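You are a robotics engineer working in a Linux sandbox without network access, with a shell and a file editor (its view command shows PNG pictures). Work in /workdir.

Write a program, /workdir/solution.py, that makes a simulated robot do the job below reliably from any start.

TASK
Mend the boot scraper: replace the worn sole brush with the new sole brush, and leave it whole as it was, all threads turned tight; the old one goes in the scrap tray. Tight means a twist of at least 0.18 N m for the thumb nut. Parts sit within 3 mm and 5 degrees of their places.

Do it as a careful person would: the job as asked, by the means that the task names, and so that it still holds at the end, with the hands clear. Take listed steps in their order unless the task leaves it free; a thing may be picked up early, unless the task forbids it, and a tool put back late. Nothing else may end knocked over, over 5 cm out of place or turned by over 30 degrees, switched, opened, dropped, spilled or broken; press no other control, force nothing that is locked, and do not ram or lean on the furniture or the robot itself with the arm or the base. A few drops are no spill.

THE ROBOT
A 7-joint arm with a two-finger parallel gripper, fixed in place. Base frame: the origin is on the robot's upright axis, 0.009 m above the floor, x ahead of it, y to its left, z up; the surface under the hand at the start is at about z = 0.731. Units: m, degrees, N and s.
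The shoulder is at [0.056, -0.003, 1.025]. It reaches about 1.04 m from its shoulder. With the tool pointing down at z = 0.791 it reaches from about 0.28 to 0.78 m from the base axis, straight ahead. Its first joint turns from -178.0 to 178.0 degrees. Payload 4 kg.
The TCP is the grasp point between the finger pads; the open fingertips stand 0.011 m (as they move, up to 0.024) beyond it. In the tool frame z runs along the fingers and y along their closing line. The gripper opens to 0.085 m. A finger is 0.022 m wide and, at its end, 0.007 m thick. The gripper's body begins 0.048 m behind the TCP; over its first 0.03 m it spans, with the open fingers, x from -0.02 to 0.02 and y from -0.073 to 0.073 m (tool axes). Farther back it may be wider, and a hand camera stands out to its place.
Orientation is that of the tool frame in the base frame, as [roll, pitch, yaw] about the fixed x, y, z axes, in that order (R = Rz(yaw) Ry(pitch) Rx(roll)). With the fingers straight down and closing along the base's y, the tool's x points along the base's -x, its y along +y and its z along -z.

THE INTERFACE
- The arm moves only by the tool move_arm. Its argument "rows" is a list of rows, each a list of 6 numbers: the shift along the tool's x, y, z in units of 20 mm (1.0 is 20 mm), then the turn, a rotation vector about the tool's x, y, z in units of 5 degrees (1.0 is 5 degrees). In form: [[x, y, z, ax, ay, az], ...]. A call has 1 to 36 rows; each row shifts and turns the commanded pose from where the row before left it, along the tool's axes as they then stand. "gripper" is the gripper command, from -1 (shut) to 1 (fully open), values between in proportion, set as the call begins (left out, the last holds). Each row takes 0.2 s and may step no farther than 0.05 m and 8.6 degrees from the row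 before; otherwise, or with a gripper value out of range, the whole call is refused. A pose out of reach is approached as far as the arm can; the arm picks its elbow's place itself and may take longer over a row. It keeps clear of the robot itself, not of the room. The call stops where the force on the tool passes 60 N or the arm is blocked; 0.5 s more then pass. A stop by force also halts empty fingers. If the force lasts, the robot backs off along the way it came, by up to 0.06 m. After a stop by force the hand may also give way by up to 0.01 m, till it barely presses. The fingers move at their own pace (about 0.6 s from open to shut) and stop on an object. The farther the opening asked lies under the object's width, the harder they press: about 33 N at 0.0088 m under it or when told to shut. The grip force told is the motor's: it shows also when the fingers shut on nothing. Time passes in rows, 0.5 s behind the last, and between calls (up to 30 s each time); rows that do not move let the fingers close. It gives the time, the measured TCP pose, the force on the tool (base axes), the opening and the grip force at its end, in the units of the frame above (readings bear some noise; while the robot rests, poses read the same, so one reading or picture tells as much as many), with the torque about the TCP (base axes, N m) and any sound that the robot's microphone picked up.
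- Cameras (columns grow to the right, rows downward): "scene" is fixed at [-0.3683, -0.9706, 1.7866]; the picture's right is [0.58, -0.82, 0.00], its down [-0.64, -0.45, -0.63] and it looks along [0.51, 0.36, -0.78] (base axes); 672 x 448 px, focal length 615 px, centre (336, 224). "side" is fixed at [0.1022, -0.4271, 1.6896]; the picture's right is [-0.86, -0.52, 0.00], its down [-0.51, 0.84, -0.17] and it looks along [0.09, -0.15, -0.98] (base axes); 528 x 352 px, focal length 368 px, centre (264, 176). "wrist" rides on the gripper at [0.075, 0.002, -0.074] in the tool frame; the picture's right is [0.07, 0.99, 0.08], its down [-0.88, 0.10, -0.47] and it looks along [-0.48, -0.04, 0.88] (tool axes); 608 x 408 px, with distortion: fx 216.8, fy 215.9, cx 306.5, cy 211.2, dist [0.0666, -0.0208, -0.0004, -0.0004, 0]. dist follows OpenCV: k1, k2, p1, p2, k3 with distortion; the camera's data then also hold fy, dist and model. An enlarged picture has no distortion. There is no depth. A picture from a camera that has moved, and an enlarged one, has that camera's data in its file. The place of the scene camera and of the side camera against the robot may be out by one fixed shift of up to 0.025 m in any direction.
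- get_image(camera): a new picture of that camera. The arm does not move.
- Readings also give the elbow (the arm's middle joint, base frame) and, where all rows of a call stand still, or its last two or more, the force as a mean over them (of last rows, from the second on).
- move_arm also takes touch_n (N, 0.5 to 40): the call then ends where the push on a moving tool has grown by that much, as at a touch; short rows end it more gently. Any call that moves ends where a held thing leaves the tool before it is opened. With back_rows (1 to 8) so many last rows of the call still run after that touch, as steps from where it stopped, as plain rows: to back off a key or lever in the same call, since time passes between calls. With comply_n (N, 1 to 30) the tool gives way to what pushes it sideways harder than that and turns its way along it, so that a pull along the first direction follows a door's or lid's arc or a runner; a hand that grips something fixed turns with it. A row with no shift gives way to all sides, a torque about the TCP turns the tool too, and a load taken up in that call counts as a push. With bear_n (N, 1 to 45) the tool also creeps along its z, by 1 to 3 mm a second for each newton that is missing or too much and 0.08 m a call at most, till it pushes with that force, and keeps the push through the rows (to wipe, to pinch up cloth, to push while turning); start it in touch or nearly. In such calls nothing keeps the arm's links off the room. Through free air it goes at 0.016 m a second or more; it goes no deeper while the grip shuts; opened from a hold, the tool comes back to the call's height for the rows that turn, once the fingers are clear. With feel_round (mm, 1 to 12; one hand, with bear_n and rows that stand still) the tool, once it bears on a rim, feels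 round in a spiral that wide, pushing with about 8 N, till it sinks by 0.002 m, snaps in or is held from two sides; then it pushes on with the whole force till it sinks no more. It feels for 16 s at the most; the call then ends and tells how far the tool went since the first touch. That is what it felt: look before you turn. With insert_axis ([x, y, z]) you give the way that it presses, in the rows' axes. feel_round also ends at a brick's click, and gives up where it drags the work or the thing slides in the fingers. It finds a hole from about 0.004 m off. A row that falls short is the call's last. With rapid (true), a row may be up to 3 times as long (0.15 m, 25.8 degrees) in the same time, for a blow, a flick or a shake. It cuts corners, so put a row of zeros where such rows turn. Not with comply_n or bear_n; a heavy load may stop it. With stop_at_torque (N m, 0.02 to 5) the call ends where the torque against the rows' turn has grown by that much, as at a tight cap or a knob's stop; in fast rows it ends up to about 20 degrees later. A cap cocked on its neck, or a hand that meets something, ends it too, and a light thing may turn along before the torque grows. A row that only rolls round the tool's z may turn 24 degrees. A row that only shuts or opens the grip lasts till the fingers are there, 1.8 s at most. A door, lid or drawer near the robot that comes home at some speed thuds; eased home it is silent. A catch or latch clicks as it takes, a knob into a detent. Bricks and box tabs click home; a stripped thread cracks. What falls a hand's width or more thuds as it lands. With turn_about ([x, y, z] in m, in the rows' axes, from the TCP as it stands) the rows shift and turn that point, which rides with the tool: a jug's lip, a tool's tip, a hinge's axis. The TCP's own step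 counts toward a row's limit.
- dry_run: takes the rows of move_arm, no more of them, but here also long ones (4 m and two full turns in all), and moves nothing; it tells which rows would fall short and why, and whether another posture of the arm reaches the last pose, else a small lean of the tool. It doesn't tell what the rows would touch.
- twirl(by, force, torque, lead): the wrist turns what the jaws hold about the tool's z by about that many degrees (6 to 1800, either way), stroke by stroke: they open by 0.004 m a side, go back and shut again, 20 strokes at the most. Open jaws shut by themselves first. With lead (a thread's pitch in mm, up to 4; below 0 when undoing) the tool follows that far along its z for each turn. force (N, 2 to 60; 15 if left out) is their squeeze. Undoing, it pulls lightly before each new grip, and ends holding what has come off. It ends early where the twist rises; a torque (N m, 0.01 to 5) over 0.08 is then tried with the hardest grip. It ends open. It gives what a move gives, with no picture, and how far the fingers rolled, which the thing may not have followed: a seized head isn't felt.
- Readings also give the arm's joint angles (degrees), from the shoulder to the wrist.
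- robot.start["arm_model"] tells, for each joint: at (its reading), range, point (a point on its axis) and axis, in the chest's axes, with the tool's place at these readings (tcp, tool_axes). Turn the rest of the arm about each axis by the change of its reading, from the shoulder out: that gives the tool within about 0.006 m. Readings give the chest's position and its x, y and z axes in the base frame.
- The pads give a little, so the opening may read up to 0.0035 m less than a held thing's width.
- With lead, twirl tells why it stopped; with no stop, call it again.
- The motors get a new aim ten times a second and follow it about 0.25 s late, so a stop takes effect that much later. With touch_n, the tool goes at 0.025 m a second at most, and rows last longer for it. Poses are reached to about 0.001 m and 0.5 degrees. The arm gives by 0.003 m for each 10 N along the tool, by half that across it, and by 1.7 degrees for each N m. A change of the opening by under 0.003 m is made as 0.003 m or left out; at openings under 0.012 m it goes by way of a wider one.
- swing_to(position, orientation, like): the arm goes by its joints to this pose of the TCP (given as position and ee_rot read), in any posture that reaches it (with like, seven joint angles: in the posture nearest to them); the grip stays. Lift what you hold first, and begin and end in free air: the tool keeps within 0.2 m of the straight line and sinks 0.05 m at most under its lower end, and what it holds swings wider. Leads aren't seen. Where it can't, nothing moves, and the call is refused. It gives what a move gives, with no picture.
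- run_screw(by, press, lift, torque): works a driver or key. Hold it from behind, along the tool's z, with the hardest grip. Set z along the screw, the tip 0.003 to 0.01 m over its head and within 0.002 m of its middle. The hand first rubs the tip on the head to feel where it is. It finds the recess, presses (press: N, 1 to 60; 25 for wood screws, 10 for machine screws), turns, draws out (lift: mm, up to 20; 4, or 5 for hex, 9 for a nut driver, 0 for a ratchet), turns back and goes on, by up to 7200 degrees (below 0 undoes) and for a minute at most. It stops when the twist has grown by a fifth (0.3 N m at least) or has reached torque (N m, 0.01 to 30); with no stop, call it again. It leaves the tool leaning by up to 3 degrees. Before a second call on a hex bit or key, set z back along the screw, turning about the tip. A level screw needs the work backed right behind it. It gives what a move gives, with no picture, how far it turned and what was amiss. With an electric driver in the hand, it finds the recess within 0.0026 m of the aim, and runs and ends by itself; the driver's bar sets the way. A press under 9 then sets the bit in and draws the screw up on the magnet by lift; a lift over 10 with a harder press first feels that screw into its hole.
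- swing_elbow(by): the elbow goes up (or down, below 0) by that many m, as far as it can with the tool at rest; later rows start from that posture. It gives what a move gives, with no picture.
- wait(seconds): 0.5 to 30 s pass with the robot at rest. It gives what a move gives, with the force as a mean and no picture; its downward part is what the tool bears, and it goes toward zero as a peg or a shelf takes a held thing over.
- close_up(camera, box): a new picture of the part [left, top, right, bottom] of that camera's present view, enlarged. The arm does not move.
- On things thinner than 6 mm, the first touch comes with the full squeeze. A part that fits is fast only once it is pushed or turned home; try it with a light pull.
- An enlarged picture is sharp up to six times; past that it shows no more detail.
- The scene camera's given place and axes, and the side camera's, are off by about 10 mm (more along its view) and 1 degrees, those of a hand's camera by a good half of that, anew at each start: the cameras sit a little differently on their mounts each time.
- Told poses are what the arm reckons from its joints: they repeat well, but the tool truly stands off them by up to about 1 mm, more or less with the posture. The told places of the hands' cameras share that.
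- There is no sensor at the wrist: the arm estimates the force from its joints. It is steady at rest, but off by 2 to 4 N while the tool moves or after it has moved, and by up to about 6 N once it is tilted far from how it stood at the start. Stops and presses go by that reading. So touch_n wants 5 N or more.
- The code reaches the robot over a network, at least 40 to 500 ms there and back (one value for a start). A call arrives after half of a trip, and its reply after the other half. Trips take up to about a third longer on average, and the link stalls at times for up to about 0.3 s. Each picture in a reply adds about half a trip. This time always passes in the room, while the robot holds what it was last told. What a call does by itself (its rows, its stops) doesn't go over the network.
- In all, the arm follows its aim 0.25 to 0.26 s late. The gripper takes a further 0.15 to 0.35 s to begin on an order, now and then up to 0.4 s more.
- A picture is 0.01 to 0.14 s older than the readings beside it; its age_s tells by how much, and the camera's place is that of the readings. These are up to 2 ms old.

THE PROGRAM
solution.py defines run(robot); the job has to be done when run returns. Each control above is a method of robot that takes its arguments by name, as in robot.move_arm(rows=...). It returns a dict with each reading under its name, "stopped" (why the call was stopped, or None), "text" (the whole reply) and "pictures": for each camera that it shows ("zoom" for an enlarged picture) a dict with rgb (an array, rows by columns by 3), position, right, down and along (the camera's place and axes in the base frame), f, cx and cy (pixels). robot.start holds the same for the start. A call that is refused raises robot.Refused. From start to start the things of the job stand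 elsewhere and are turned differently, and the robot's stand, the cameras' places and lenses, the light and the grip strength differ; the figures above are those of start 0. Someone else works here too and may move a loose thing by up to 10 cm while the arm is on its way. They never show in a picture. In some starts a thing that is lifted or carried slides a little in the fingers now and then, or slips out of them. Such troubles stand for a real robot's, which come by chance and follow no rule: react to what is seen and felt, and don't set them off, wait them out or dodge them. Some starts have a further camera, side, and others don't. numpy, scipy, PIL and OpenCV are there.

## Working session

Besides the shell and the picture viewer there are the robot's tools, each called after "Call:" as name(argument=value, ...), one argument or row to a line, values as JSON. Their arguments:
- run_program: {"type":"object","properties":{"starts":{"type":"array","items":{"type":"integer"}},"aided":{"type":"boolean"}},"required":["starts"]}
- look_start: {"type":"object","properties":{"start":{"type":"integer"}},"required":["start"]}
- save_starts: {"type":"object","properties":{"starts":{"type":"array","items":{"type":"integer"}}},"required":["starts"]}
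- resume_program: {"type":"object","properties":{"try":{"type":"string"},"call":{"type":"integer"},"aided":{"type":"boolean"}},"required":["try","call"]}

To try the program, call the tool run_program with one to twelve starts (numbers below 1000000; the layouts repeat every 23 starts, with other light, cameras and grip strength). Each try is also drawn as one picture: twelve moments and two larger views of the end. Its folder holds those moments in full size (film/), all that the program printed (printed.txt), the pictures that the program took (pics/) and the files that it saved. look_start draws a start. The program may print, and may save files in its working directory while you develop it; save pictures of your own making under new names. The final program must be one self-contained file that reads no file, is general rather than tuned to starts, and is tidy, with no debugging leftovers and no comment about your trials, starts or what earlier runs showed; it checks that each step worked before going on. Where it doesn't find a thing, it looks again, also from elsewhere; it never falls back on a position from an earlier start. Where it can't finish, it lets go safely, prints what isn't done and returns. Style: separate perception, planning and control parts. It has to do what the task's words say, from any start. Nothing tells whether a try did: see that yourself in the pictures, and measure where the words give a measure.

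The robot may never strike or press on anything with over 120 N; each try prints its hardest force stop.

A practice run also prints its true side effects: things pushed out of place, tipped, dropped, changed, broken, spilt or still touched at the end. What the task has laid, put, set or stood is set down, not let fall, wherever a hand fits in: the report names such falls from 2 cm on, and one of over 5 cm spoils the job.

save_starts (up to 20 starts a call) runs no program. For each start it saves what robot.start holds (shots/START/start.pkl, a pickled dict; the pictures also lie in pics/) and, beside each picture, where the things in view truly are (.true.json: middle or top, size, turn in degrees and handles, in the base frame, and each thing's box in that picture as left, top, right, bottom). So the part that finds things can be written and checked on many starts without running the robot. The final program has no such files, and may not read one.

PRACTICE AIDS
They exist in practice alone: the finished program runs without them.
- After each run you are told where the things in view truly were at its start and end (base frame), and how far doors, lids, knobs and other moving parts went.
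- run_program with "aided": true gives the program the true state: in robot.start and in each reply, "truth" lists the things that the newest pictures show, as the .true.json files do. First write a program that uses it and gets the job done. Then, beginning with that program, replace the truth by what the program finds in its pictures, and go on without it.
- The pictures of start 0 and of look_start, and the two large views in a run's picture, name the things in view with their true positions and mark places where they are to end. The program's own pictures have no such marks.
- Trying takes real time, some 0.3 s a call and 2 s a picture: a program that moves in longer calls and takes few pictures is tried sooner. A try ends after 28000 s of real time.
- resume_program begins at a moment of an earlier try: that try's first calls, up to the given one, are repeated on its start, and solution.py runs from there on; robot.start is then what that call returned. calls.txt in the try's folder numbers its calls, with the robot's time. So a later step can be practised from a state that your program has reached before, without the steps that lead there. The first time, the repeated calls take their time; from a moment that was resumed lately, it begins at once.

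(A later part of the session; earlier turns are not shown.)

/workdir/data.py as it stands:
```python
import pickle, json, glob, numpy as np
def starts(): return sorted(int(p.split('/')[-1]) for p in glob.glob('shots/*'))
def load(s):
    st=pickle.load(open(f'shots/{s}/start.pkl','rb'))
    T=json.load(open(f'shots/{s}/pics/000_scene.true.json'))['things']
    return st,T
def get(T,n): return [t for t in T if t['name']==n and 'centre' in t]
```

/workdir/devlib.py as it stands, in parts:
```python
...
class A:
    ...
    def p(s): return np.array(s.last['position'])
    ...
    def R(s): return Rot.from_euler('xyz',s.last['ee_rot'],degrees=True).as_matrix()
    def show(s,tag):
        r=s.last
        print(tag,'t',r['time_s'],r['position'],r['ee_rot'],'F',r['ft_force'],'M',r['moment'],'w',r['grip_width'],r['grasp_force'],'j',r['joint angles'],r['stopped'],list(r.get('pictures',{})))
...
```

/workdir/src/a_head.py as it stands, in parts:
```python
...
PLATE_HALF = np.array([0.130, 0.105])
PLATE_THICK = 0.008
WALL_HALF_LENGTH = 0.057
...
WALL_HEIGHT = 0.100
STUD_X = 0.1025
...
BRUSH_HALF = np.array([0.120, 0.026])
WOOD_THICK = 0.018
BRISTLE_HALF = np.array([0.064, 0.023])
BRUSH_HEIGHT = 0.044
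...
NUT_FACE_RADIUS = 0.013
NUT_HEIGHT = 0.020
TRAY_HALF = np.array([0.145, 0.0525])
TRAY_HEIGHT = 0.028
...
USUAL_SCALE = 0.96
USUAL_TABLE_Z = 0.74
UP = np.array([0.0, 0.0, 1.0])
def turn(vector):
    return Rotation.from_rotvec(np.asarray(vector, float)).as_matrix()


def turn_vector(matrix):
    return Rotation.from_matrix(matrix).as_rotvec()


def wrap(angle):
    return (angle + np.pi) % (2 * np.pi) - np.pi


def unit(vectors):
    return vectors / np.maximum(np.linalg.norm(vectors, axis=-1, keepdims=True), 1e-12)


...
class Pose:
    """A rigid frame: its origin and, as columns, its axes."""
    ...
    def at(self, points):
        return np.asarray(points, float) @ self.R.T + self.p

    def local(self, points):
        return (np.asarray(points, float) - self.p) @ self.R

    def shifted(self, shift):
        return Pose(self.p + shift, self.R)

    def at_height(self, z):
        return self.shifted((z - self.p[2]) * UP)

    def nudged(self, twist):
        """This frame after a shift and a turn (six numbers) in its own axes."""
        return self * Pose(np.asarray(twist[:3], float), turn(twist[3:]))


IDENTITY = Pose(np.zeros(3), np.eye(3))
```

```bash
cd /workdir; cat > src/b_see.py <<'E'

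# ---------------------------------------------------------------------------
# Perception: pictures
# ---------------------------------------------------------------------------


def ramp(values, low, high):
    return np.clip((values - low) / (high - low), 0.0, 1.0)


def sample(image, pixels):
    """Values of an image on a grid of pixel places; zero outside it."""
    pixels = np.asarray(pixels, np.float32)
    return cv2.remap(image, pixels[..., 0], pixels[..., 1], cv2.INTER_LINEAR)


class View:
    """A picture with its camera; mount corrects the place that the robot tells."""

    def __init__(self, picture, mount=IDENTITY):
        self.rgb = np.asarray(picture["rgb"], np.uint8)
        self.size = np.array(self.rgb.shape[1::-1])
        axes = np.column_stack([picture[key] for key in ("right", "down", "along")])
        self.told = Pose(np.array(picture["position"], float), turn(turn_vector(axes)))
        self.mount = mount
        self.focal = np.array([picture["f"], picture.get("fy", picture["f"])], float)
        self.centre = np.array([picture["cx"], picture["cy"]], float) - 0.5
        self.dist = np.array(picture.get("dist", np.zeros(5)), float)
        self.clear = np.ones(self.rgb.shape[:2], np.float32)
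        self.smooth = cv2.GaussianBlur(self.rgb.astype(np.float32), (0, 0), 0.9)

    @property
    def pose(self):
        return self.told * self.mount

    def pixels(self, camera_points):
        depth = np.maximum(camera_points[..., 2], 1e-3)
        x, y = camera_points[..., 0] / depth, camera_points[..., 1] / depth
        k1, k2, p1, p2, k3 = self.dist
        r2 = np.minimum(x * x + y * y, 3.5)
        gain = 1 + r2 * (k1 + r2 * (k2 + r2 * k3))
        a, b = np.clip(x, -2, 2), np.clip(y, -2, 2)
        bent = [x * gain + 2 * p1 * a * b + p2 * (r2 + 2 * a * a),
                y * gain + 2 * p2 * a * b + p1 * (r2 + 2 * b * b)]
        return np.stack(bent, -1) * self.focal + self.centre

    def project(self, points):
        return self.pixels(self.pose.local(points))

    def shows(self, points, margin=0.0):
        pixels = self.project(points)
        return np.all((pixels >= margin) & (pixels <= self.size - 1 - margin), axis=-1)

    def onto_level(self, points, z):
        """Where the sight lines through these points meet the level z."""
        rays = points - self.pose.p
        return self.pose.p + rays * ((z - self.pose.p[2]) / rays[..., 2:])

    def pixel_size(self, point):
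        return float(self.pose.local(point)[2] / self.focal[0])

    def hide(self, points):
        """Mark what lies behind the hull of these points as unseen."""
        ahead = points[self.pose.local(points)[:, 2] > 0.01]
        if len(ahead) >= 3:
            pixels = np.clip(self.project(ahead), -5000, 5000).astype(np.int32)
            cv2.fillConvexPoly(self.clear, cv2.convexHull(pixels), 0.0)


# ---------------------------------------------------------------------------
# Perception: finding things roughly, by colour
# ---------------------------------------------------------------------------


def chroma(view):
    logs = np.log(view.smooth + 4)
    return np.stack([logs[..., 0] - logs[..., 1], logs[..., 2] - logs[..., 1]], -1)


def neutral_tint(view):
    """The colour cast of a picture, read from its bright, pale parts."""
    tints, light = chroma(view), view.smooth.min(2)
    pale = tints[light >= np.percentile(light, 70)]
    return np.median(pale, axis=0)


def colour_maps(view, tint):
    """For each kind of surface, how much each pixel looks like it (-1 to 1)."""
    red, blue = np.moveaxis(chroma(view) - tint, -1, 0)
    light = view.smooth.max(2) / np.percentile(view.smooth.max(2), 80)
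    warm = ramp(red, 0.04, 0.14) * ramp(red, 0.58, 0.45)
    likeness = {
        "green": ramp(red, -0.09, -0.2) * ramp(blue, 0.16, 0.06) * ramp(light, 0.95, 0.75),
        "red": ramp(red, 0.4, 0.55) * ramp(blue, -0.7, -0.5),
        "wood": warm * ramp(blue, -0.12, -0.24),
        "bristle": warm * ramp(blue, -0.4, -0.62),
    }
    known = view.clear * ramp(light, 0.1, 0.22)
    return {kind: ((2 * like - 1) * known).astype(np.float32) for kind, like in likeness.items()}


def level_grid(centre, half_cells, step):
    offsets = np.arange(-half_cells, half_cells + 1) * step
    x, y = np.meshgrid(offsets, offsets)
    return np.stack([x, y, np.zeros_like(x)], -1) + centre


def within(x, y, half, grow=0.0):
    return ramp(np.minimum(half[0] - abs(x), half[1] - abs(y)) + grow, -0.002, 0.002)


def around(x, y, half, width):
    return within(x, y, half, width) - within(x, y, half)


def plate_pattern(x, y):
    """Layers of (kind of surface, height, area, weight), as for the others below."""
    corners = within(x, y, PLATE_HALF) * (abs(x) > WALL_HALF_LENGTH + 0.008) * (abs(y) > 0.03)
    return [("green", PLATE_THICK, corners, 0.6),
            ("green", PLATE_THICK, around(x, y, PLATE_HALF, 0.03), -0.4)]


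def tray_pattern(x, y):
    return [("red", TRAY_HEIGHT, within(x, y, TRAY_HALF), 0.55),
            ("red", TRAY_HEIGHT, around(x, y, TRAY_HALF, 0.028), -0.45)]


def new_brush_pattern(x, y):
    bristles = within(x, y, BRISTLE_HALF)
    ends = within(x, y, BRUSH_HALF) * (abs(x) > BRISTLE_HALF[0])
    beyond = around(x, y, BRUSH_HALF, 0.018) * (abs(x) > BRISTLE_HALF[0] + 0.015)
    return [("bristle", BRUSH_HEIGHT, bristles, 0.3), ("wood", WOOD_THICK, ends, 0.35),
            ("wood", WOOD_THICK / 2, beyond, -0.35)]


def match_pattern(view, maps, pattern, scale, centre, span, yaws, step):
    """The level pose within span of centre at which a pattern fits best, and its score."""
    margin = int(0.2 / step)
    grid = level_grid(centre, int(span / step) + margin, step)
    stamp = level_grid(np.zeros(3), margin, step) / scale
    flat, best = {}, (-np.inf, None)
    for yaw in yaws:
        own = stamp @ turn(yaw * UP)
        score = 0.0
        for kind, height, area, weight in pattern(own[..., 0], own[..., 1]):
            if (kind, height) not in flat:
                flat[kind, height] = sample(maps[kind], view.project(grid + scale * height * UP))
            kernel = (area * weight / area.sum()).astype(np.float32)
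            score = score + cv2.matchTemplate(flat[kind, height], kernel, cv2.TM_CCORR)
        row, column = np.unravel_index(np.argmax(score), score.shape)
        if score[row, column] > best[0]:
            best = (float(score[row, column]), Pose.level(*grid[row + margin, column + margin], yaw))
    return best[1], best[0]


def find_by_colour(view, tint, pattern, scale, centre, span):
    """Search for a pattern in any turn, first coarsely and then finely."""
    maps = colour_maps(view, tint)
    pose, _ = match_pattern(view, maps, pattern, scale, centre, span,
                            np.radians(np.arange(0, 180, 6)), 0.006)
    return match_pattern(view, maps, pattern, scale, pose.p, 0.012,
                         pose.yaw + np.radians(np.arange(-5, 6)), 0.002)


# ---------------------------------------------------------------------------
# Perception: placing things finely, by their edges
# ---------------------------------------------------------------------------


@dataclass(frozen=True)
class Outline:
    """Points on a thing's edges and the directions of the edges there.

    Seen from above the edges run anticlockwise. brighter is 1 where the outside
    is brighter than the inside, and 0 where it may be either.
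    """
    points: np.ndarray
    along: np.ndarray
    brighter: np.ndarray

    def __add__(self, other):
        return Outline(np.vstack([self.points, other.points]), np.vstack([self.along, other.along]),
                       np.concatenate([self.brighter, other.brighter]))

    def placed(self, pose, scale=1.0):
        return Outline(pose.at(self.points * scale), self.along @ pose.R.T, self.brighter)


def arc(centre, radius, count=72, middle=0.0, half=np.pi, brighter=0):
    angles = middle + half * ((2 * np.arange(count) + 1) / count - 1)
    outward = np.stack([np.cos(angles), np.sin(angles), np.zeros(count)], -1)
    return Outline(centre + radius * outward, np.cross(UP, outward), np.full(count, brighter))


def line(start, end, count, brighter=0):
    start, end = np.asarray(start, float), np.asarray(end, float)
    shares = (np.arange(count)[:, None] + 0.5) / count
    return Outline(start + shares * (end - start), np.tile(unit(end - start), (count, 1)),
                   np.full(count, brighter))


def nearest_edges(view, outline, reach):
    """Search across an outline (in camera axes) for edges, up to reach pixels away."""
    pixels = view.pixels(outline.points)
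    along = unit(view.pixels(outline.points + 1e-4 * outline.along) - pixels)
    normals = np.stack([-along[:, 1], along[:, 0]], -1)
    offsets = np.arange(-int(2 * reach) - 3, int(2 * reach) + 4) / 2
    grid = pixels[:, None] + offsets[None, :, None] * normals[:, None]
    profile = sum(sample(view.smooth, grid + side * along[:, None]) for side in (-1.2, 0, 1.2)) / 3
    rise = profile[:, 4:] - profile[:, :-4]
    level = (profile[:, 4:] + profile[:, :-4]).mean(-1) / 2
    strength = np.where(outline.brighter[:, None] > 0, np.maximum(rise[..., 0], 0),
                        np.sqrt((rise ** 2).mean(-1)))
    before, peak, after = strength[:, :-2], strength[:, 1:-1], strength[:, 2:]
    offsets = offsets[3:-3]
    contrast = peak / (level[:, 1:-1] + 30)
    merit = np.sqrt(contrast) * np.exp(-0.7 * (offsets / reach) ** 2)
    merit *= (peak >= before) & (peak > after) & (contrast > 0.03)
    pick = np.arange(len(pixels)), merit.argmax(1)
    bend = np.minimum(before[pick] - 2 * peak[pick] + after[pick], -1e-6)
    offset = offsets[pick[1]] + np.clip(0.25 * (before[pick] - after[pick]) / bend, -0.5, 0.5)
    seen = sample(view.clear, grid).min(1) > 0.99
    return pixels + offset[:, None] * normals, normals, seen & (merit[pick] > 0), seen


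def fit_edges(views, model, guess, leeway, reaches):
    """Fit numbers so that model(numbers), an outline in camera axes per view, lies on edges.

    leeway says how far each number may plausibly be from its guess. Gives the
    numbers and, per view, which points lie on an edge and which could be seen.
    """
    guess, leeway = np.asarray(guess, float), np.asarray(leeway, float)
    steps = np.zeros(len(guess))

    def misses(steps, edges):
        outlines = model(guess + steps * leeway)
        return [((view.pixels(outline.points) - places) * normals).sum(1)
                for view, outline, (places, normals, _, _) in zip(views, outlines, edges)]

    def residuals(steps, edges, spread):
        miss = np.concatenate([m[edge[2]] for m, edge in zip(misses(steps, edges), edges)])
        return np.concatenate([np.sign(miss) * np.sqrt(np.log1p((miss / spread) ** 2)), steps])

    for reach in reaches:
        edges = [nearest_edges(view, outline, reach)
                 for view, outline in zip(views, model(guess + steps * leeway))]
        steps = least_squares(residuals, steps, args=(edges, reach / 4), max_nfev=15).x
    on_edge = [edge[2] & (abs(miss) < 1.0) for miss, edge in zip(misses(steps, edges), edges)]
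    return guess + steps * leeway, on_edge, [edge[3] for edge in edges]


def seek_outline(view, outline, centre, span, step, count=3):
    """The level shifts of an outline, up to span, that lay it best on the picture's edges."""
    points = view.onto_level(outline.points, centre[2])
    along = unit(view.onto_level(outline.points + 1e-4 * outline.along, centre[2]) - points)
    cells = np.round((points - centre)[:, :2] / step).astype(int)
    margin, half = int(abs(cells).max()) + 3, int(span / step)
    pixels = view.project(level_grid(centre, half + margin, step))
    blur = max(0.3, 0.5 * step / view.pixel_size(centre))
    flat = np.log(sample(cv2.GaussianBlur(view.smooth, (0, 0), blur), pixels) + 20)
    flat = cv2.GaussianBlur(flat, (0, 0), 0.7)
    seen = cv2.erode(sample(view.clear, pixels), np.ones((9, 9))) > 0.99
    gy, gx = np.gradient(flat, axis=(0, 1))
    field = np.stack([(gx * gx - gy * gy).mean(-1), (2 * gx * gy).mean(-1)], -1)
    field *= (seen / (np.linalg.norm(field, axis=-1) + 0.025 ** 2))[..., None]
    kernel = np.zeros((2 * margin + 1, 2 * margin + 1, 2), np.float32)
    doubled = np.stack([along[:, 1] ** 2 - along[:, 0] ** 2, -2 * along[:, 0] * along[:, 1]], -1)
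    np.add.at(kernel, (cells[:, 1] + margin, cells[:, 0] + margin), doubled)
    score = cv2.matchTemplate(field.astype(np.float32), cv2.GaussianBlur(kernel, (0, 0), 0.8), cv2.TM_CCORR)
    shifts = []
    for _ in range(count):
        row, column = np.unravel_index(np.argmax(score), score.shape)
        shifts.append(np.array([column - half, row - half, 0.0]) * step)
        cv2.circle(score, (int(column), int(row)), 4, -1e9, -1)
    return shifts


def locate(view, shape, guess, span, step, rise=1e-5):
    """Where shape(point), an outline, lies near a guess, and the share of it found there.

    rise is how far the height may be off; the thing's seeming size then settles it.
    """
    camera = view.pose.inverse
    reach = max(3.0, 2.5 * step / view.pixel_size(guess))
    best = (guess, 0.0)
    for shift in seek_outline(view, shape(guess), guess, span, step):
        point, on_edge, seen = fit_edges([view], lambda p: [shape(p).placed(camera)], guess + shift,
                                         [0.02, 0.02, rise], [reach, (reach + 2) / 2, 2.0])
        share = on_edge[0].sum() / max(seen[0].sum(), 0.7 * len(seen[0]))
        if share > best[1]:
            best = (point, float(share))
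    return best


# ---------------------------------------------------------------------------
# Perception: the things of this job
# ---------------------------------------------------------------------------


def plate_outline(eye):
    """The silhouette of the scraper's plate from a point in the plate's own frame."""
    (a, b), free = PLATE_HALF, WALL_HALF_LENGTH + 0.01
    runs = [((a, -b), (a, b), 48), ((a, b), (free, b), 16), ((-free, b), (-a, b), 16)]
    outline = None
    for side in (1, -1):
        for start, end, count in runs:
            start, end = side * np.array([*start, 0.0]), side * np.array([*end, 0.0])
            faces_eye = np.cross(end - start, UP) @ (eye - start) > 0
            height = 0.0 if faces_eye else PLATE_THICK
            edge = line(start + height * UP, end + height * UP, count, brighter=1)
            outline = edge if outline is None else outline + edge
    return outline


def fit_plate(views, guess, scale, rise=1e-5, growth=1e-5):
    """The plate's pose and scale from its edges, or None if too few of them show."""
    outlines = [plate_outline(guess.local(view.pose.p) / scale) for view in views]
    cameras = [view.pose.inverse for view in views]

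    def model(numbers):
        pose = Pose.level(*numbers[:4])
        return [outline.placed(camera * pose, numbers[4]) for outline, camera in zip(outlines, cameras)]

    numbers, on_edge, _ = fit_edges(views, model, [*guess.p, guess.yaw, scale],
                                    [0.02, 0.02, rise, 0.2, growth], [9.0, 5.0, 3.0, 2.0])
    ends = abs(outlines[0].along[:, 1]) > 0.5
    found = np.any(on_edge, axis=0)
    if found[ends].sum() < 18 or found[~ends].sum() < 10:
        return None
    return Pose.level(*numbers[:4]), float(numbers[4])


def find_nut_face(view, guess, scale, span, rise=1e-5):
    """The middle of a thumb nut's flat top, or None."""
    point, share = locate(view, lambda p: arc(p, scale * NUT_FACE_RADIUS, 90), guess, span, 0.0005, rise)
    return point if share > 0.55 else None


def calibrate_mount(sightings):
    """The hand camera's true seat and both nut tops, from (view, nut number, rough point)."""
    views = [view for view, _, _ in sightings]
    which = [nut for _, nut, _ in sightings]
    seen = np.array([view.pose.local(point) for view, _, point in sightings])
    tops = [np.median([p for _, nut, p in sightings if nut == n], axis=0) for n in (0, 1)]
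    guess = np.concatenate([np.zeros(6), *tops, [USUAL_SCALE * NUT_FACE_RADIUS]])
    leeway = np.array([0.006] * 3 + [0.012] * 3 + [0.02] * 6 + [0.0005])

    def cameras(numbers):
        return [view.told.nudged(numbers[:6]).inverse for view in views]

    def sight_errors(numbers):
        tops = numbers[6:12].reshape(2, 3)
        expected = np.array([camera.at(tops[nut]) for camera, nut in zip(cameras(numbers), which)])
        return (unit(expected) - unit(seen)) * np.linalg.norm(seen, axis=1, keepdims=True)

    def residuals(steps):
        return np.concatenate([sight_errors(guess + steps * leeway).ravel() / 0.0003, steps])

    def model(numbers):
        tops = numbers[6:12].reshape(2, 3)
        return [arc(tops[nut], numbers[12], 60).placed(camera) for camera, nut in zip(cameras(numbers), which)]

    numbers = guess + leeway * least_squares(residuals, np.zeros(13), loss="soft_l1", f_scale=1.5).x
    errors = np.linalg.norm(sight_errors(numbers), axis=1)
    return IDENTITY.nudged(numbers[:6]), numbers[6:12].reshape(2, 3), errors

E
cat src/a_head.py src/b_see.py > t0.py; cat > t1.py <<'E'
from t0 import *
from data import *
import time
for s in starts():
    st,T=load(s); out=[]
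    for cam in ('scene','side'):
        v=View(st['pictures'][cam]); t0=time.time()
        c=v.onto_level(v.pose.at([0,0,1.]),USUAL_TABLE_Z)
        for name,pat in (('boot scraper',plate_pattern),('new sole brush',new_brush_pattern),('scrap tray',tray_pattern))[:3 if cam=='scene' else 1]:
            P,sc=find_by_colour(v,neutral_tint(v),pat,USUAL_SCALE,c,0.6)
            t=get(T,name)
            out.append('%s %.2f '%(name[:4],sc)+('%3.0fmm %3.0fd'%(1000*np.linalg.norm(P.p[:2]-t[0]['centre'][:2]),(np.degrees(P.yaw)-t[0]['yaw'])%180-90) if t else '          '))
    print('%4d'%s,' | '.join(out),round(time.time()-t0,2))
E
python3 t1.py
```

```text
   0 boot 0.74  33mm   0d | new  0.85  32mm   0d | scra 0.85  50mm   2d | boot 0.76  12mm   0d 0.13
   1 boot 0.64  28mm   0d | new  0.82  35mm   1d | scra 0.89  52mm   0d | boot 0.67  19mm   1d 0.13
   2 boot 0.58  27mm   1d | new  0.41  47mm   0d | scra 0.87            | boot 0.84  12mm   0d 0.12
   3 boot 0.58  43mm  -2d | new  0.72  44mm  -3d | scra 0.57            | boot 0.81   2mm   0d 0.13
   4 boot 0.61  54mm   1d | new  0.59  78mm   6d | scra 0.85            | boot 0.73   5mm   0d 0.13
   5 boot 0.70   8mm   0d | new  0.65  18mm  -3d | scra 0.78            | boot 0.88   4mm   0d 0.13
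   6 boot 0.60   8mm   1d | new  0.62   3mm   0d | scra 0.75   4mm  -1d | boot 0.86  16mm   0d 0.13
   7 boot 0.81  30mm   1d | new  0.87  26mm   1d | scra 0.84            | boot 0.80  13mm   1d 0.13
   8 boot 0.72  28mm   2d | new  0.70  50mm   5d | scra 0.89            | boot 0.87  18mm   0d 0.13
   9 boot 0.81  23mm  -1d | new  0.85  24mm   0d | scra 0.83  48mm  -1d | boot 0.83   9mm   0d 0.13
  10 boot 0.53  33mm   3d | new  0.64  34mm   3d | scra 0.75            | boot 0.70   1mm  -1d 0.13
  11 boot 0.65  11mm   0d | new  0.79  16mm   1d | scra 0.54  26mm   0d | boot 0.78  12mm   0d 0.12
  12 boot 0.69  30mm  -1d | new  0.79  28mm   0d | scra 0.78  40mm   5d | boot 0.85  15mm   1d 0.13
  13 boot 0.71  16mm   1d | new  0.78  31mm   0d | scra 0.90  23mm   2d | boot 0.78   7mm   0d 0.13
  14 boot 0.75  16mm  -1d | new  0.81  16mm   0d | scra 0.65            | boot 0.86  12mm   0d 0.12
  15 boot 0.81   9mm   0d | new  0.83  18mm  -1d | scra 0.87  15mm  -1d | boot 0.62  15mm   0d 0.13
  16 boot 0.67  21mm   0d | new  0.79  40mm  -1d | scra 0.93            | boot 0.77  23mm   0d 0.13
  17 boot 0.75  32mm   0d | new  0.79  27mm   0d | scra 0.74  32mm   7d | boot 0.82   4mm   0d 0.13
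  18 boot 0.73  11mm   0d | new  0.83  17mm   0d | scra 0.84  13mm   4d | boot 0.75   3mm   0d 0.13
  19 boot 0.71  19mm   0d | new  0.84  23mm   0d | scra 0.80  35mm   0d | boot 0.56  15mm   1d 0.13
  20 boot 0.67  17mm   1d | new  0.77  39mm  -0d | scra 0.84            | boot 0.56   6mm   1d 0.13
  21 boot 0.72  52mm   1d | new  0.87  47mm   0d | scra 0.90  75mm   1d | boot 0.92   0mm   1d 0.12
  22 boot 0.70   3mm   1d | new  0.68  14mm   4d | scra 0.87            | boot 0.86   7mm   0d 0.13
  23 boot 0.75  33mm   1d | new  0.87  35mm   1d | scra 0.88  45mm   2d | boot 0.77  20mm   0d 0.13
  30 boot 0.72  14mm   1d | new  0.74  11mm  -1d | scra 0.96            | boot 0.86  17mm   0d 0.13
  33 boot 0.55  23mm   0d | new  0.82  27mm  -1d | scra 0.89            | boot 0.71   9mm  -1d 0.13
  35 boot 0.78   4mm   1d | new  0.69   8mm  -1d | scra 0.88   8mm   0d | boot 0.84  25mm   0d 0.13
  46 boot 0.78  17mm   0d | new  0.85  22mm   0d | scra 0.86  16mm   2d | boot 0.81  21mm   0d 0.13
  53 boot 0.62  37mm   0d | new  0.64  59mm  -1d | scra 0.96  37mm   0d | boot 0.83  18mm   0d 0.13
  56 boot 0.58   6mm   0d | new  0.72  14mm   0d | scra 0.88  26mm   0d | boot 0.68  19mm   0d 0.12
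  58 boot 0.75  30mm   0d | new  0.57  39mm -10d | scra 0.87  30mm   0d | boot 0.84   9mm   0d 0.13
 101 boot 0.62  23mm   0d | new  0.46  46mm   2d | scra 0.89  21mm  -1d | boot 0.86   6mm   0d 0.13
 202 boot 0.68  16mm   0d | new  0.86  11mm   1d | scra 0.81  15mm   5d | boot 0.70  12mm   0d 0.13
 303 boot 0.74  12mm   1d | new  0.71  21mm   2d | scra 0.92            | boot 0.73   5mm   0d 0.12
 404 boot 0.70  14mm   0d | new  0.87   6mm   0d | scra 0.92            | boot 0.81   4mm   0d 0.13
 505 boot 0.78   7mm  -1d | new  0.87   8mm  -1d | scra 0.75   4mm   4d | boot 0.86  10mm   0d 0.13
 606 boot 0.82   6mm   1d | new  0.80  10mm   0d | scra 0.93            | boot 0.88   5mm   0d 0.13
 707 boot 0.70  13mm   0d | new  0.76  29mm  -2d | scra 0.93  15mm  -1d | boot 0.65   3mm   0d 0.13
 808 boot 0.79  27mm   0d | new  0.80  22mm   1d | scra 0.92  20mm   2d | boot 0.72  20mm   0d 0.13
 909 boot 0.77   8mm   2d | new  0.68  18mm   2d | scra 0.93            | boot 0.87  18mm   0d 0.13
1010 boot 0.77  37mm   0d | new  0.69  48mm  -2d | scra 0.92            | boot 0.89   4mm   0d 0.13
2011 boot 0.55  15mm   0d | new  0.72  12mm   0d | scra 0.86  41mm   0d | boot 0.72   9mm   0d 0.13
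3012 boot 0.69   3mm   0d | new  0.62   6mm  -9d | scra 0.86   4mm  -3d | boot 0.72  16mm   0d 0.13
```

```bash
cd /workdir; cat > src/c_plan.py <<'E'

# ---------------------------------------------------------------------------
# Planning
# ---------------------------------------------------------------------------

FULL_OPENING = 0.085
FINGER_HALF_WIDTH = 0.011


def tool_axes(yaw, lean_degrees=0.0, roll_degrees=0.0):
    """Fingers down with the camera toward yaw; a lean points the fingers that way too."""
    down = turn(yaw * UP) @ np.diag([1.0, -1.0, -1.0])
    return down @ turn([np.radians(roll_degrees), 0, 0]) @ turn([0, np.radians(lean_degrees), 0])


def fingertip_depth(opening):
    """How far the fingertips stand beyond the TCP; they swing out as the jaws shut."""
    sideways = 0.0375 - (FULL_OPENING - opening) / 2
    return float(np.sqrt(0.057 ** 2 - sideways ** 2) - 0.032)


class Planner:
    """Chooses tool poses that the arm reaches."""

    def __init__(self, start):
        model = start["arm_model"]
        chest = Pose(np.array(start["chest position"], float), np.array(start["chest axes"], float).T)
        joints = chest.at(model["point"])
        tool = read_pose(start)
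        self.shoulder = np.array([*joints[0][:2], joints[1][2]])
        self.wrist = tool.local(joints[5])
        self.stretch = np.linalg.norm(joints[3] - joints[1]) + np.linalg.norm(joints[5] - joints[3])
        self.camera = tool.inverse * View(start["pictures"]["wrist"]).told

    def bearing(self, point):
        x, y = (point - self.shoulder)[:2]
        return float(np.arctan2(y, x))

    def outward(self, pose):
        """The same place of a thing with two like ends, with its x away from the robot."""
        if np.cos(pose.yaw - self.bearing(pose.p)) >= 0:
            return pose
        return pose * Pose.level(0, 0, 0, np.pi)

    def spare(self, tool):
        """How much farther the arm could stretch at this tool pose."""
        return float(self.stretch - np.linalg.norm(tool.at(self.wrist) - self.shoulder))

    def drawn_in(self, tool, spare=0.02):
        """The pose moved toward the robot as far as reach demands."""
        arm = tool.at(self.wrist) - self.shoulder
        allowed = np.sqrt(max((self.stretch - spare) ** 2 - arm[2] ** 2, 0.01))
        level = arm * (1 - UP)
        return tool.shifted(-unit(level) * max(np.linalg.norm(level) - allowed, 0.0))

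    def gaze(self, point, axes, distance, lowest):
        """A tool pose from which the hand camera sees a point clear of the fingers."""
        sight = self.camera.at(distance * unit(np.array([0.0, -0.17, 1.0])))
        tool = Pose(point - axes @ sight, axes)
        return self.drawn_in(tool.at_height(max(tool.p[2], lowest)))

    def overview(self, point, swing_degrees=0.0):
        axes = tool_axes(self.bearing(point) + np.radians(swing_degrees), 20)
        return self.gaze(point, axes, 0.42, point[2] + 0.3)

    def calibration_poses(self, plate):
        """Views of the scraper with the hand turned and leant in different ways."""
        middle, lowest = plate.at([0, 0, BRUSH_HEIGHT]), plate.p[2] + WALL_HEIGHT + 0.055
        ahead = self.bearing(middle)
        ahead += np.clip(wrap(plate.yaw - ahead), -0.5, 0.5)
        views = [(0, 35, 0.28), (-85, 25, 0.23), (-100, 0, 0.22), (0, 0, 0.27), (100, 0, 0.22), (85, 25, 0.23)]
        return [self.gaze(middle, tool_axes(ahead + np.radians(swing), lean), distance, lowest)
                for swing, lean, distance in views]

E
cat > src/d_arm.py <<'E'

# ---------------------------------------------------------------------------
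# Control
# ---------------------------------------------------------------------------

STILL = [0.0] * 6


class Failed(Exception):
    """A step did not work out."""


def read_pose(reply):
    return Pose(np.array(reply["position"], float),
                Rotation.from_euler("xyz", reply["ee_rot"], degrees=True).as_matrix())


def row_between(before, after):
    step = before.inverse * after
    return [*map(float, step.p / 0.02), *map(float, np.degrees(turn_vector(step.R)) / 5)]


def grip_command(opening):
    return float(np.clip(2 * opening / FULL_OPENING - 1, -1, 1))


class Arm:
    """Moves the robot and takes its pictures."""

    def __init__(self, robot, planner):
        self.robot, self.planner = robot, planner
        self.reading = robot.start
        self.mount = IDENTITY
        self.lens = View(robot.start["pictures"]["wrist"])

    @property
    def pose(self):
        return read_pose(self.reading)

    @property
    def opening(self):
        return float(self.reading["grip_width"])

    @property
    def force(self):
        return np.array(self.reading.get("mean force", self.reading["ft_force"]), float)

    def run_rows(self, rows, **options):
        """Run any number of rows; gives why they were stopped, or None."""
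        for first in range(0, len(rows), 36):
            self.reading = self.robot.move_arm(rows=rows[first:first + 36], **options)
            if self.reading["stopped"]:
                return self.reading["stopped"]
        return None

    def wrist_turn(self, target):
        """The turn about the upright toward a target that keeps the last joint in its range."""
        here, bearing = self.pose, self.planner.bearing
        last_joint = np.radians(self.reading["joint angles"][-1])
        wound = last_joint + wrap(here.yaw - bearing(here.p) - last_joint)
        return wrap(target.yaw - bearing(target.p)) - wound + wrap(bearing(target.p) - bearing(here.p))

    def move(self, target, step=0.035, **options):
        """Go straight to a pose; gives why the move was stopped, or None."""
        here = self.pose
        swing = self.wrist_turn(target)
        if abs(wrap(swing)) < 0.2:
            swing = wrap(swing)
        lean = turn_vector(here.R.T @ turn(-swing * UP) @ target.R)
        degrees = np.degrees(np.hypot(swing, np.linalg.norm(lean)))
        count = int(max(np.linalg.norm(target.p - here.p) / step, degrees / 7)) + 1
        paces = np.ones(count) if count < 3 else np.array([0.5, *np.ones(count - 1), 0.5])
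        path = [here]
        for share in np.cumsum(paces) / paces.sum():
            axes = turn(share * swing * UP) @ here.R @ turn(share * lean)
            path.append(self.planner.drawn_in(Pose(here.p + share * (target.p - here.p), axes), 0.003))
        return self.run_rows([row_between(a, b) for a, b in zip(path, path[1:])], **options)

    def go(self, target, **options):
        """A move through free air."""
        stopped = self.move(target, **options)
        if stopped or np.linalg.norm(self.pose.p - target.p) > 0.01:
            raise Failed(f"the arm did not get to its pose ({stopped or 'out of reach'})")

    def look(self):
        return View(self.robot.get_image(camera="wrist")["pictures"]["wrist"], self.mount)

    def zoom(self, point, radius):
        """An enlarged hand picture round a point, or None if the point is out of view."""
        lens = self.lens
        lens.told, lens.mount = self.pose * self.planner.camera, self.mount
        if not lens.shows(point, 6):
            return None
        rim = lens.project(arc(point, radius, 12).points)
        low, high = rim.min(0), rim.max(0)
        half = lens.size * np.clip(((high - low) / lens.size).max(), 1 / 6, 0.9) / 2
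        middle = np.clip((low + high) / 2, half, lens.size - half)
        box = [int(round(edge)) for edge in (*(middle - half), *(middle + half))]
        return View(self.robot.close_up(camera="wrist", box=box)["pictures"]["zoom"], self.mount)

E
cat > src/z_dev.py <<'E'


# ---- development wrapper ----
import pickle as _pk, time as _time, traceback as _tb, sys as _sys
_run = run
class _Proxy:
    def __init__(s, robot):
        s._r = robot; s.start = robot.start; s.Refused = robot.Refused; s._log = [('start', {}, robot.start, '')]; s._t0=_time.time(); s._f=open('trace.txt','w')
    def __getattr__(s, name):
        f = getattr(s._r, name)
        def g(**kw):
            where = '/'.join(fr.name for fr in _tb.extract_stack()[:-1] if fr.filename.endswith('solution.py') and fr.name not in ('run','run_rows','<listcomp>','attempt'))
            r = f(**kw); s._log.append((name, kw, r, where))
            k = {a: (len(b) if a == 'rows' else round(b,3) if isinstance(b,float) else b) for a, b in kw.items()}
            t = '%d w%.0f %s %s %s' % (len(s._log) - 1, _time.time()-s._t0, where, name, k)
            if 'position' in r: t += ' t%s %s %s F%s M%s w%s g%s j%s %s' % (r['time_s'], r['position'], r['ee_rot'], r.get('mean force',r['ft_force']), r['moment'], r['grip_width'], r['grasp_force'], [round(x) for x in r['joint angles']], (r['stopped'] or '')[:70])
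            ex=[l for l in r['text'].split('\n') if l.split(':')[0] not in ('time_s','position','ee_rot','ft_force','moment','grip_width','grasp_force','joint angles','elbow','chest position','chest axes','mean force','taken') and not l.startswith(('joints allow','stopped')) and 'times; it has' not in l]
            if ex: t+=' EXTRA '+str(ex)
            s._f.write(t + '\n'); s._f.flush()
            return r
        return g
class _Tee:
    def __init__(s,f): s.f=f; s.o=_sys.stdout
    def write(s,t): s.f.write(t); s.o.write(t)
    def flush(s): s.o.flush()
def dbg(*a):
    _P._f.write('## '+' '.join(str(np.round(x,4).tolist()) if isinstance(x,(np.ndarray,float)) else str(x) for x in a)+'\n')
def run(robot):
    global _P
    _P = _Proxy(robot); _sys.stdout=_Tee(_P._f)
    try:
        _run(_P)
    finally:
        _sys.stdout=_sys.stdout.o
        for n, kw, r, w in _P._log:
            for p in (r.get('pictures') or {}).values():
                p['rgb'] = cv2.imencode('.png', np.asarray(p['rgb']))[1]
        _pk.dump(_P._log, open('log.pkl', 'wb')); print('wall %.0f s, %d calls' % (_time.time()-_P._t0, len(_P._log)))
E
cat > e5.py <<'E'
def run(robot):
    pl=Planner(robot.start); arm=Arm(robot,pl)
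    v=View(robot.start['pictures']['scene'])
    c=v.onto_level(v.pose.at([0,0,1.]),USUAL_TABLE_Z)
    P,sc=find_by_colour(v,neutral_tint(v),plate_pattern,USUAL_SCALE,c,0.6)
    arm.go(pl.overview(P.p)); v=arm.look(); tint=neutral_tint(v)
    P,sc=find_by_colour(v,tint,plate_pattern,USUAL_SCALE,P.p,0.2); P=pl.outward(P)
    B,sb=find_by_colour(v,tint,new_brush_pattern,USUAL_SCALE,P.p,0.45); B=pl.outward(B)
    T,st=find_by_colour(v,tint,tray_pattern,USUAL_SCALE,P.p,0.45)
    dbg('scores',sc,sb,st)
    tops=[P.at(USUAL_SCALE*np.array([s*STUD_X,0,PLATE_THICK+WOOD_THICK+NUT_HEIGHT])) for s in(-1,1)]
    S=[]
    for i,pose in enumerate(pl.calibration_poses(P)):
        arm.go(pose)
        for n in (0,1):
            z=arm.zoom(tops[n],0.042)
            p=None if z is None else find_nut_face(z,tops[n],USUAL_SCALE,0.028,0.02)
            dbg(i,n,p)
            if p is not None: S.append((z,n,p))
        if i in(0,2,4): arm.look()
    arm.mount,tops,err=calibrate_mount(S)
    dbg(arm.mount.p,np.degrees(turn_vector(arm.mount.R)),tops,err)
    arm.go(pl.gaze(B.p,tool_axes(B.yaw,25),0.28,B.p[2]+0.19))
    v=arm.look(); B,sb=find_by_colour(v,tint,new_brush_pattern,USUAL_SCALE,B.p,0.12); B=pl.outward(B); dbg(sb)
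    for s in (-1,1): arm.zoom(B.at(USUAL_SCALE*np.array([s*STUD_X,0,WOOD_THICK])),0.035)
E
cat src/a_head.py src/b_see.py src/c_plan.py src/d_arm.py e5.py src/z_dev.py > solution.py; python3 -c "import solution"
```

```text
(no output)
```

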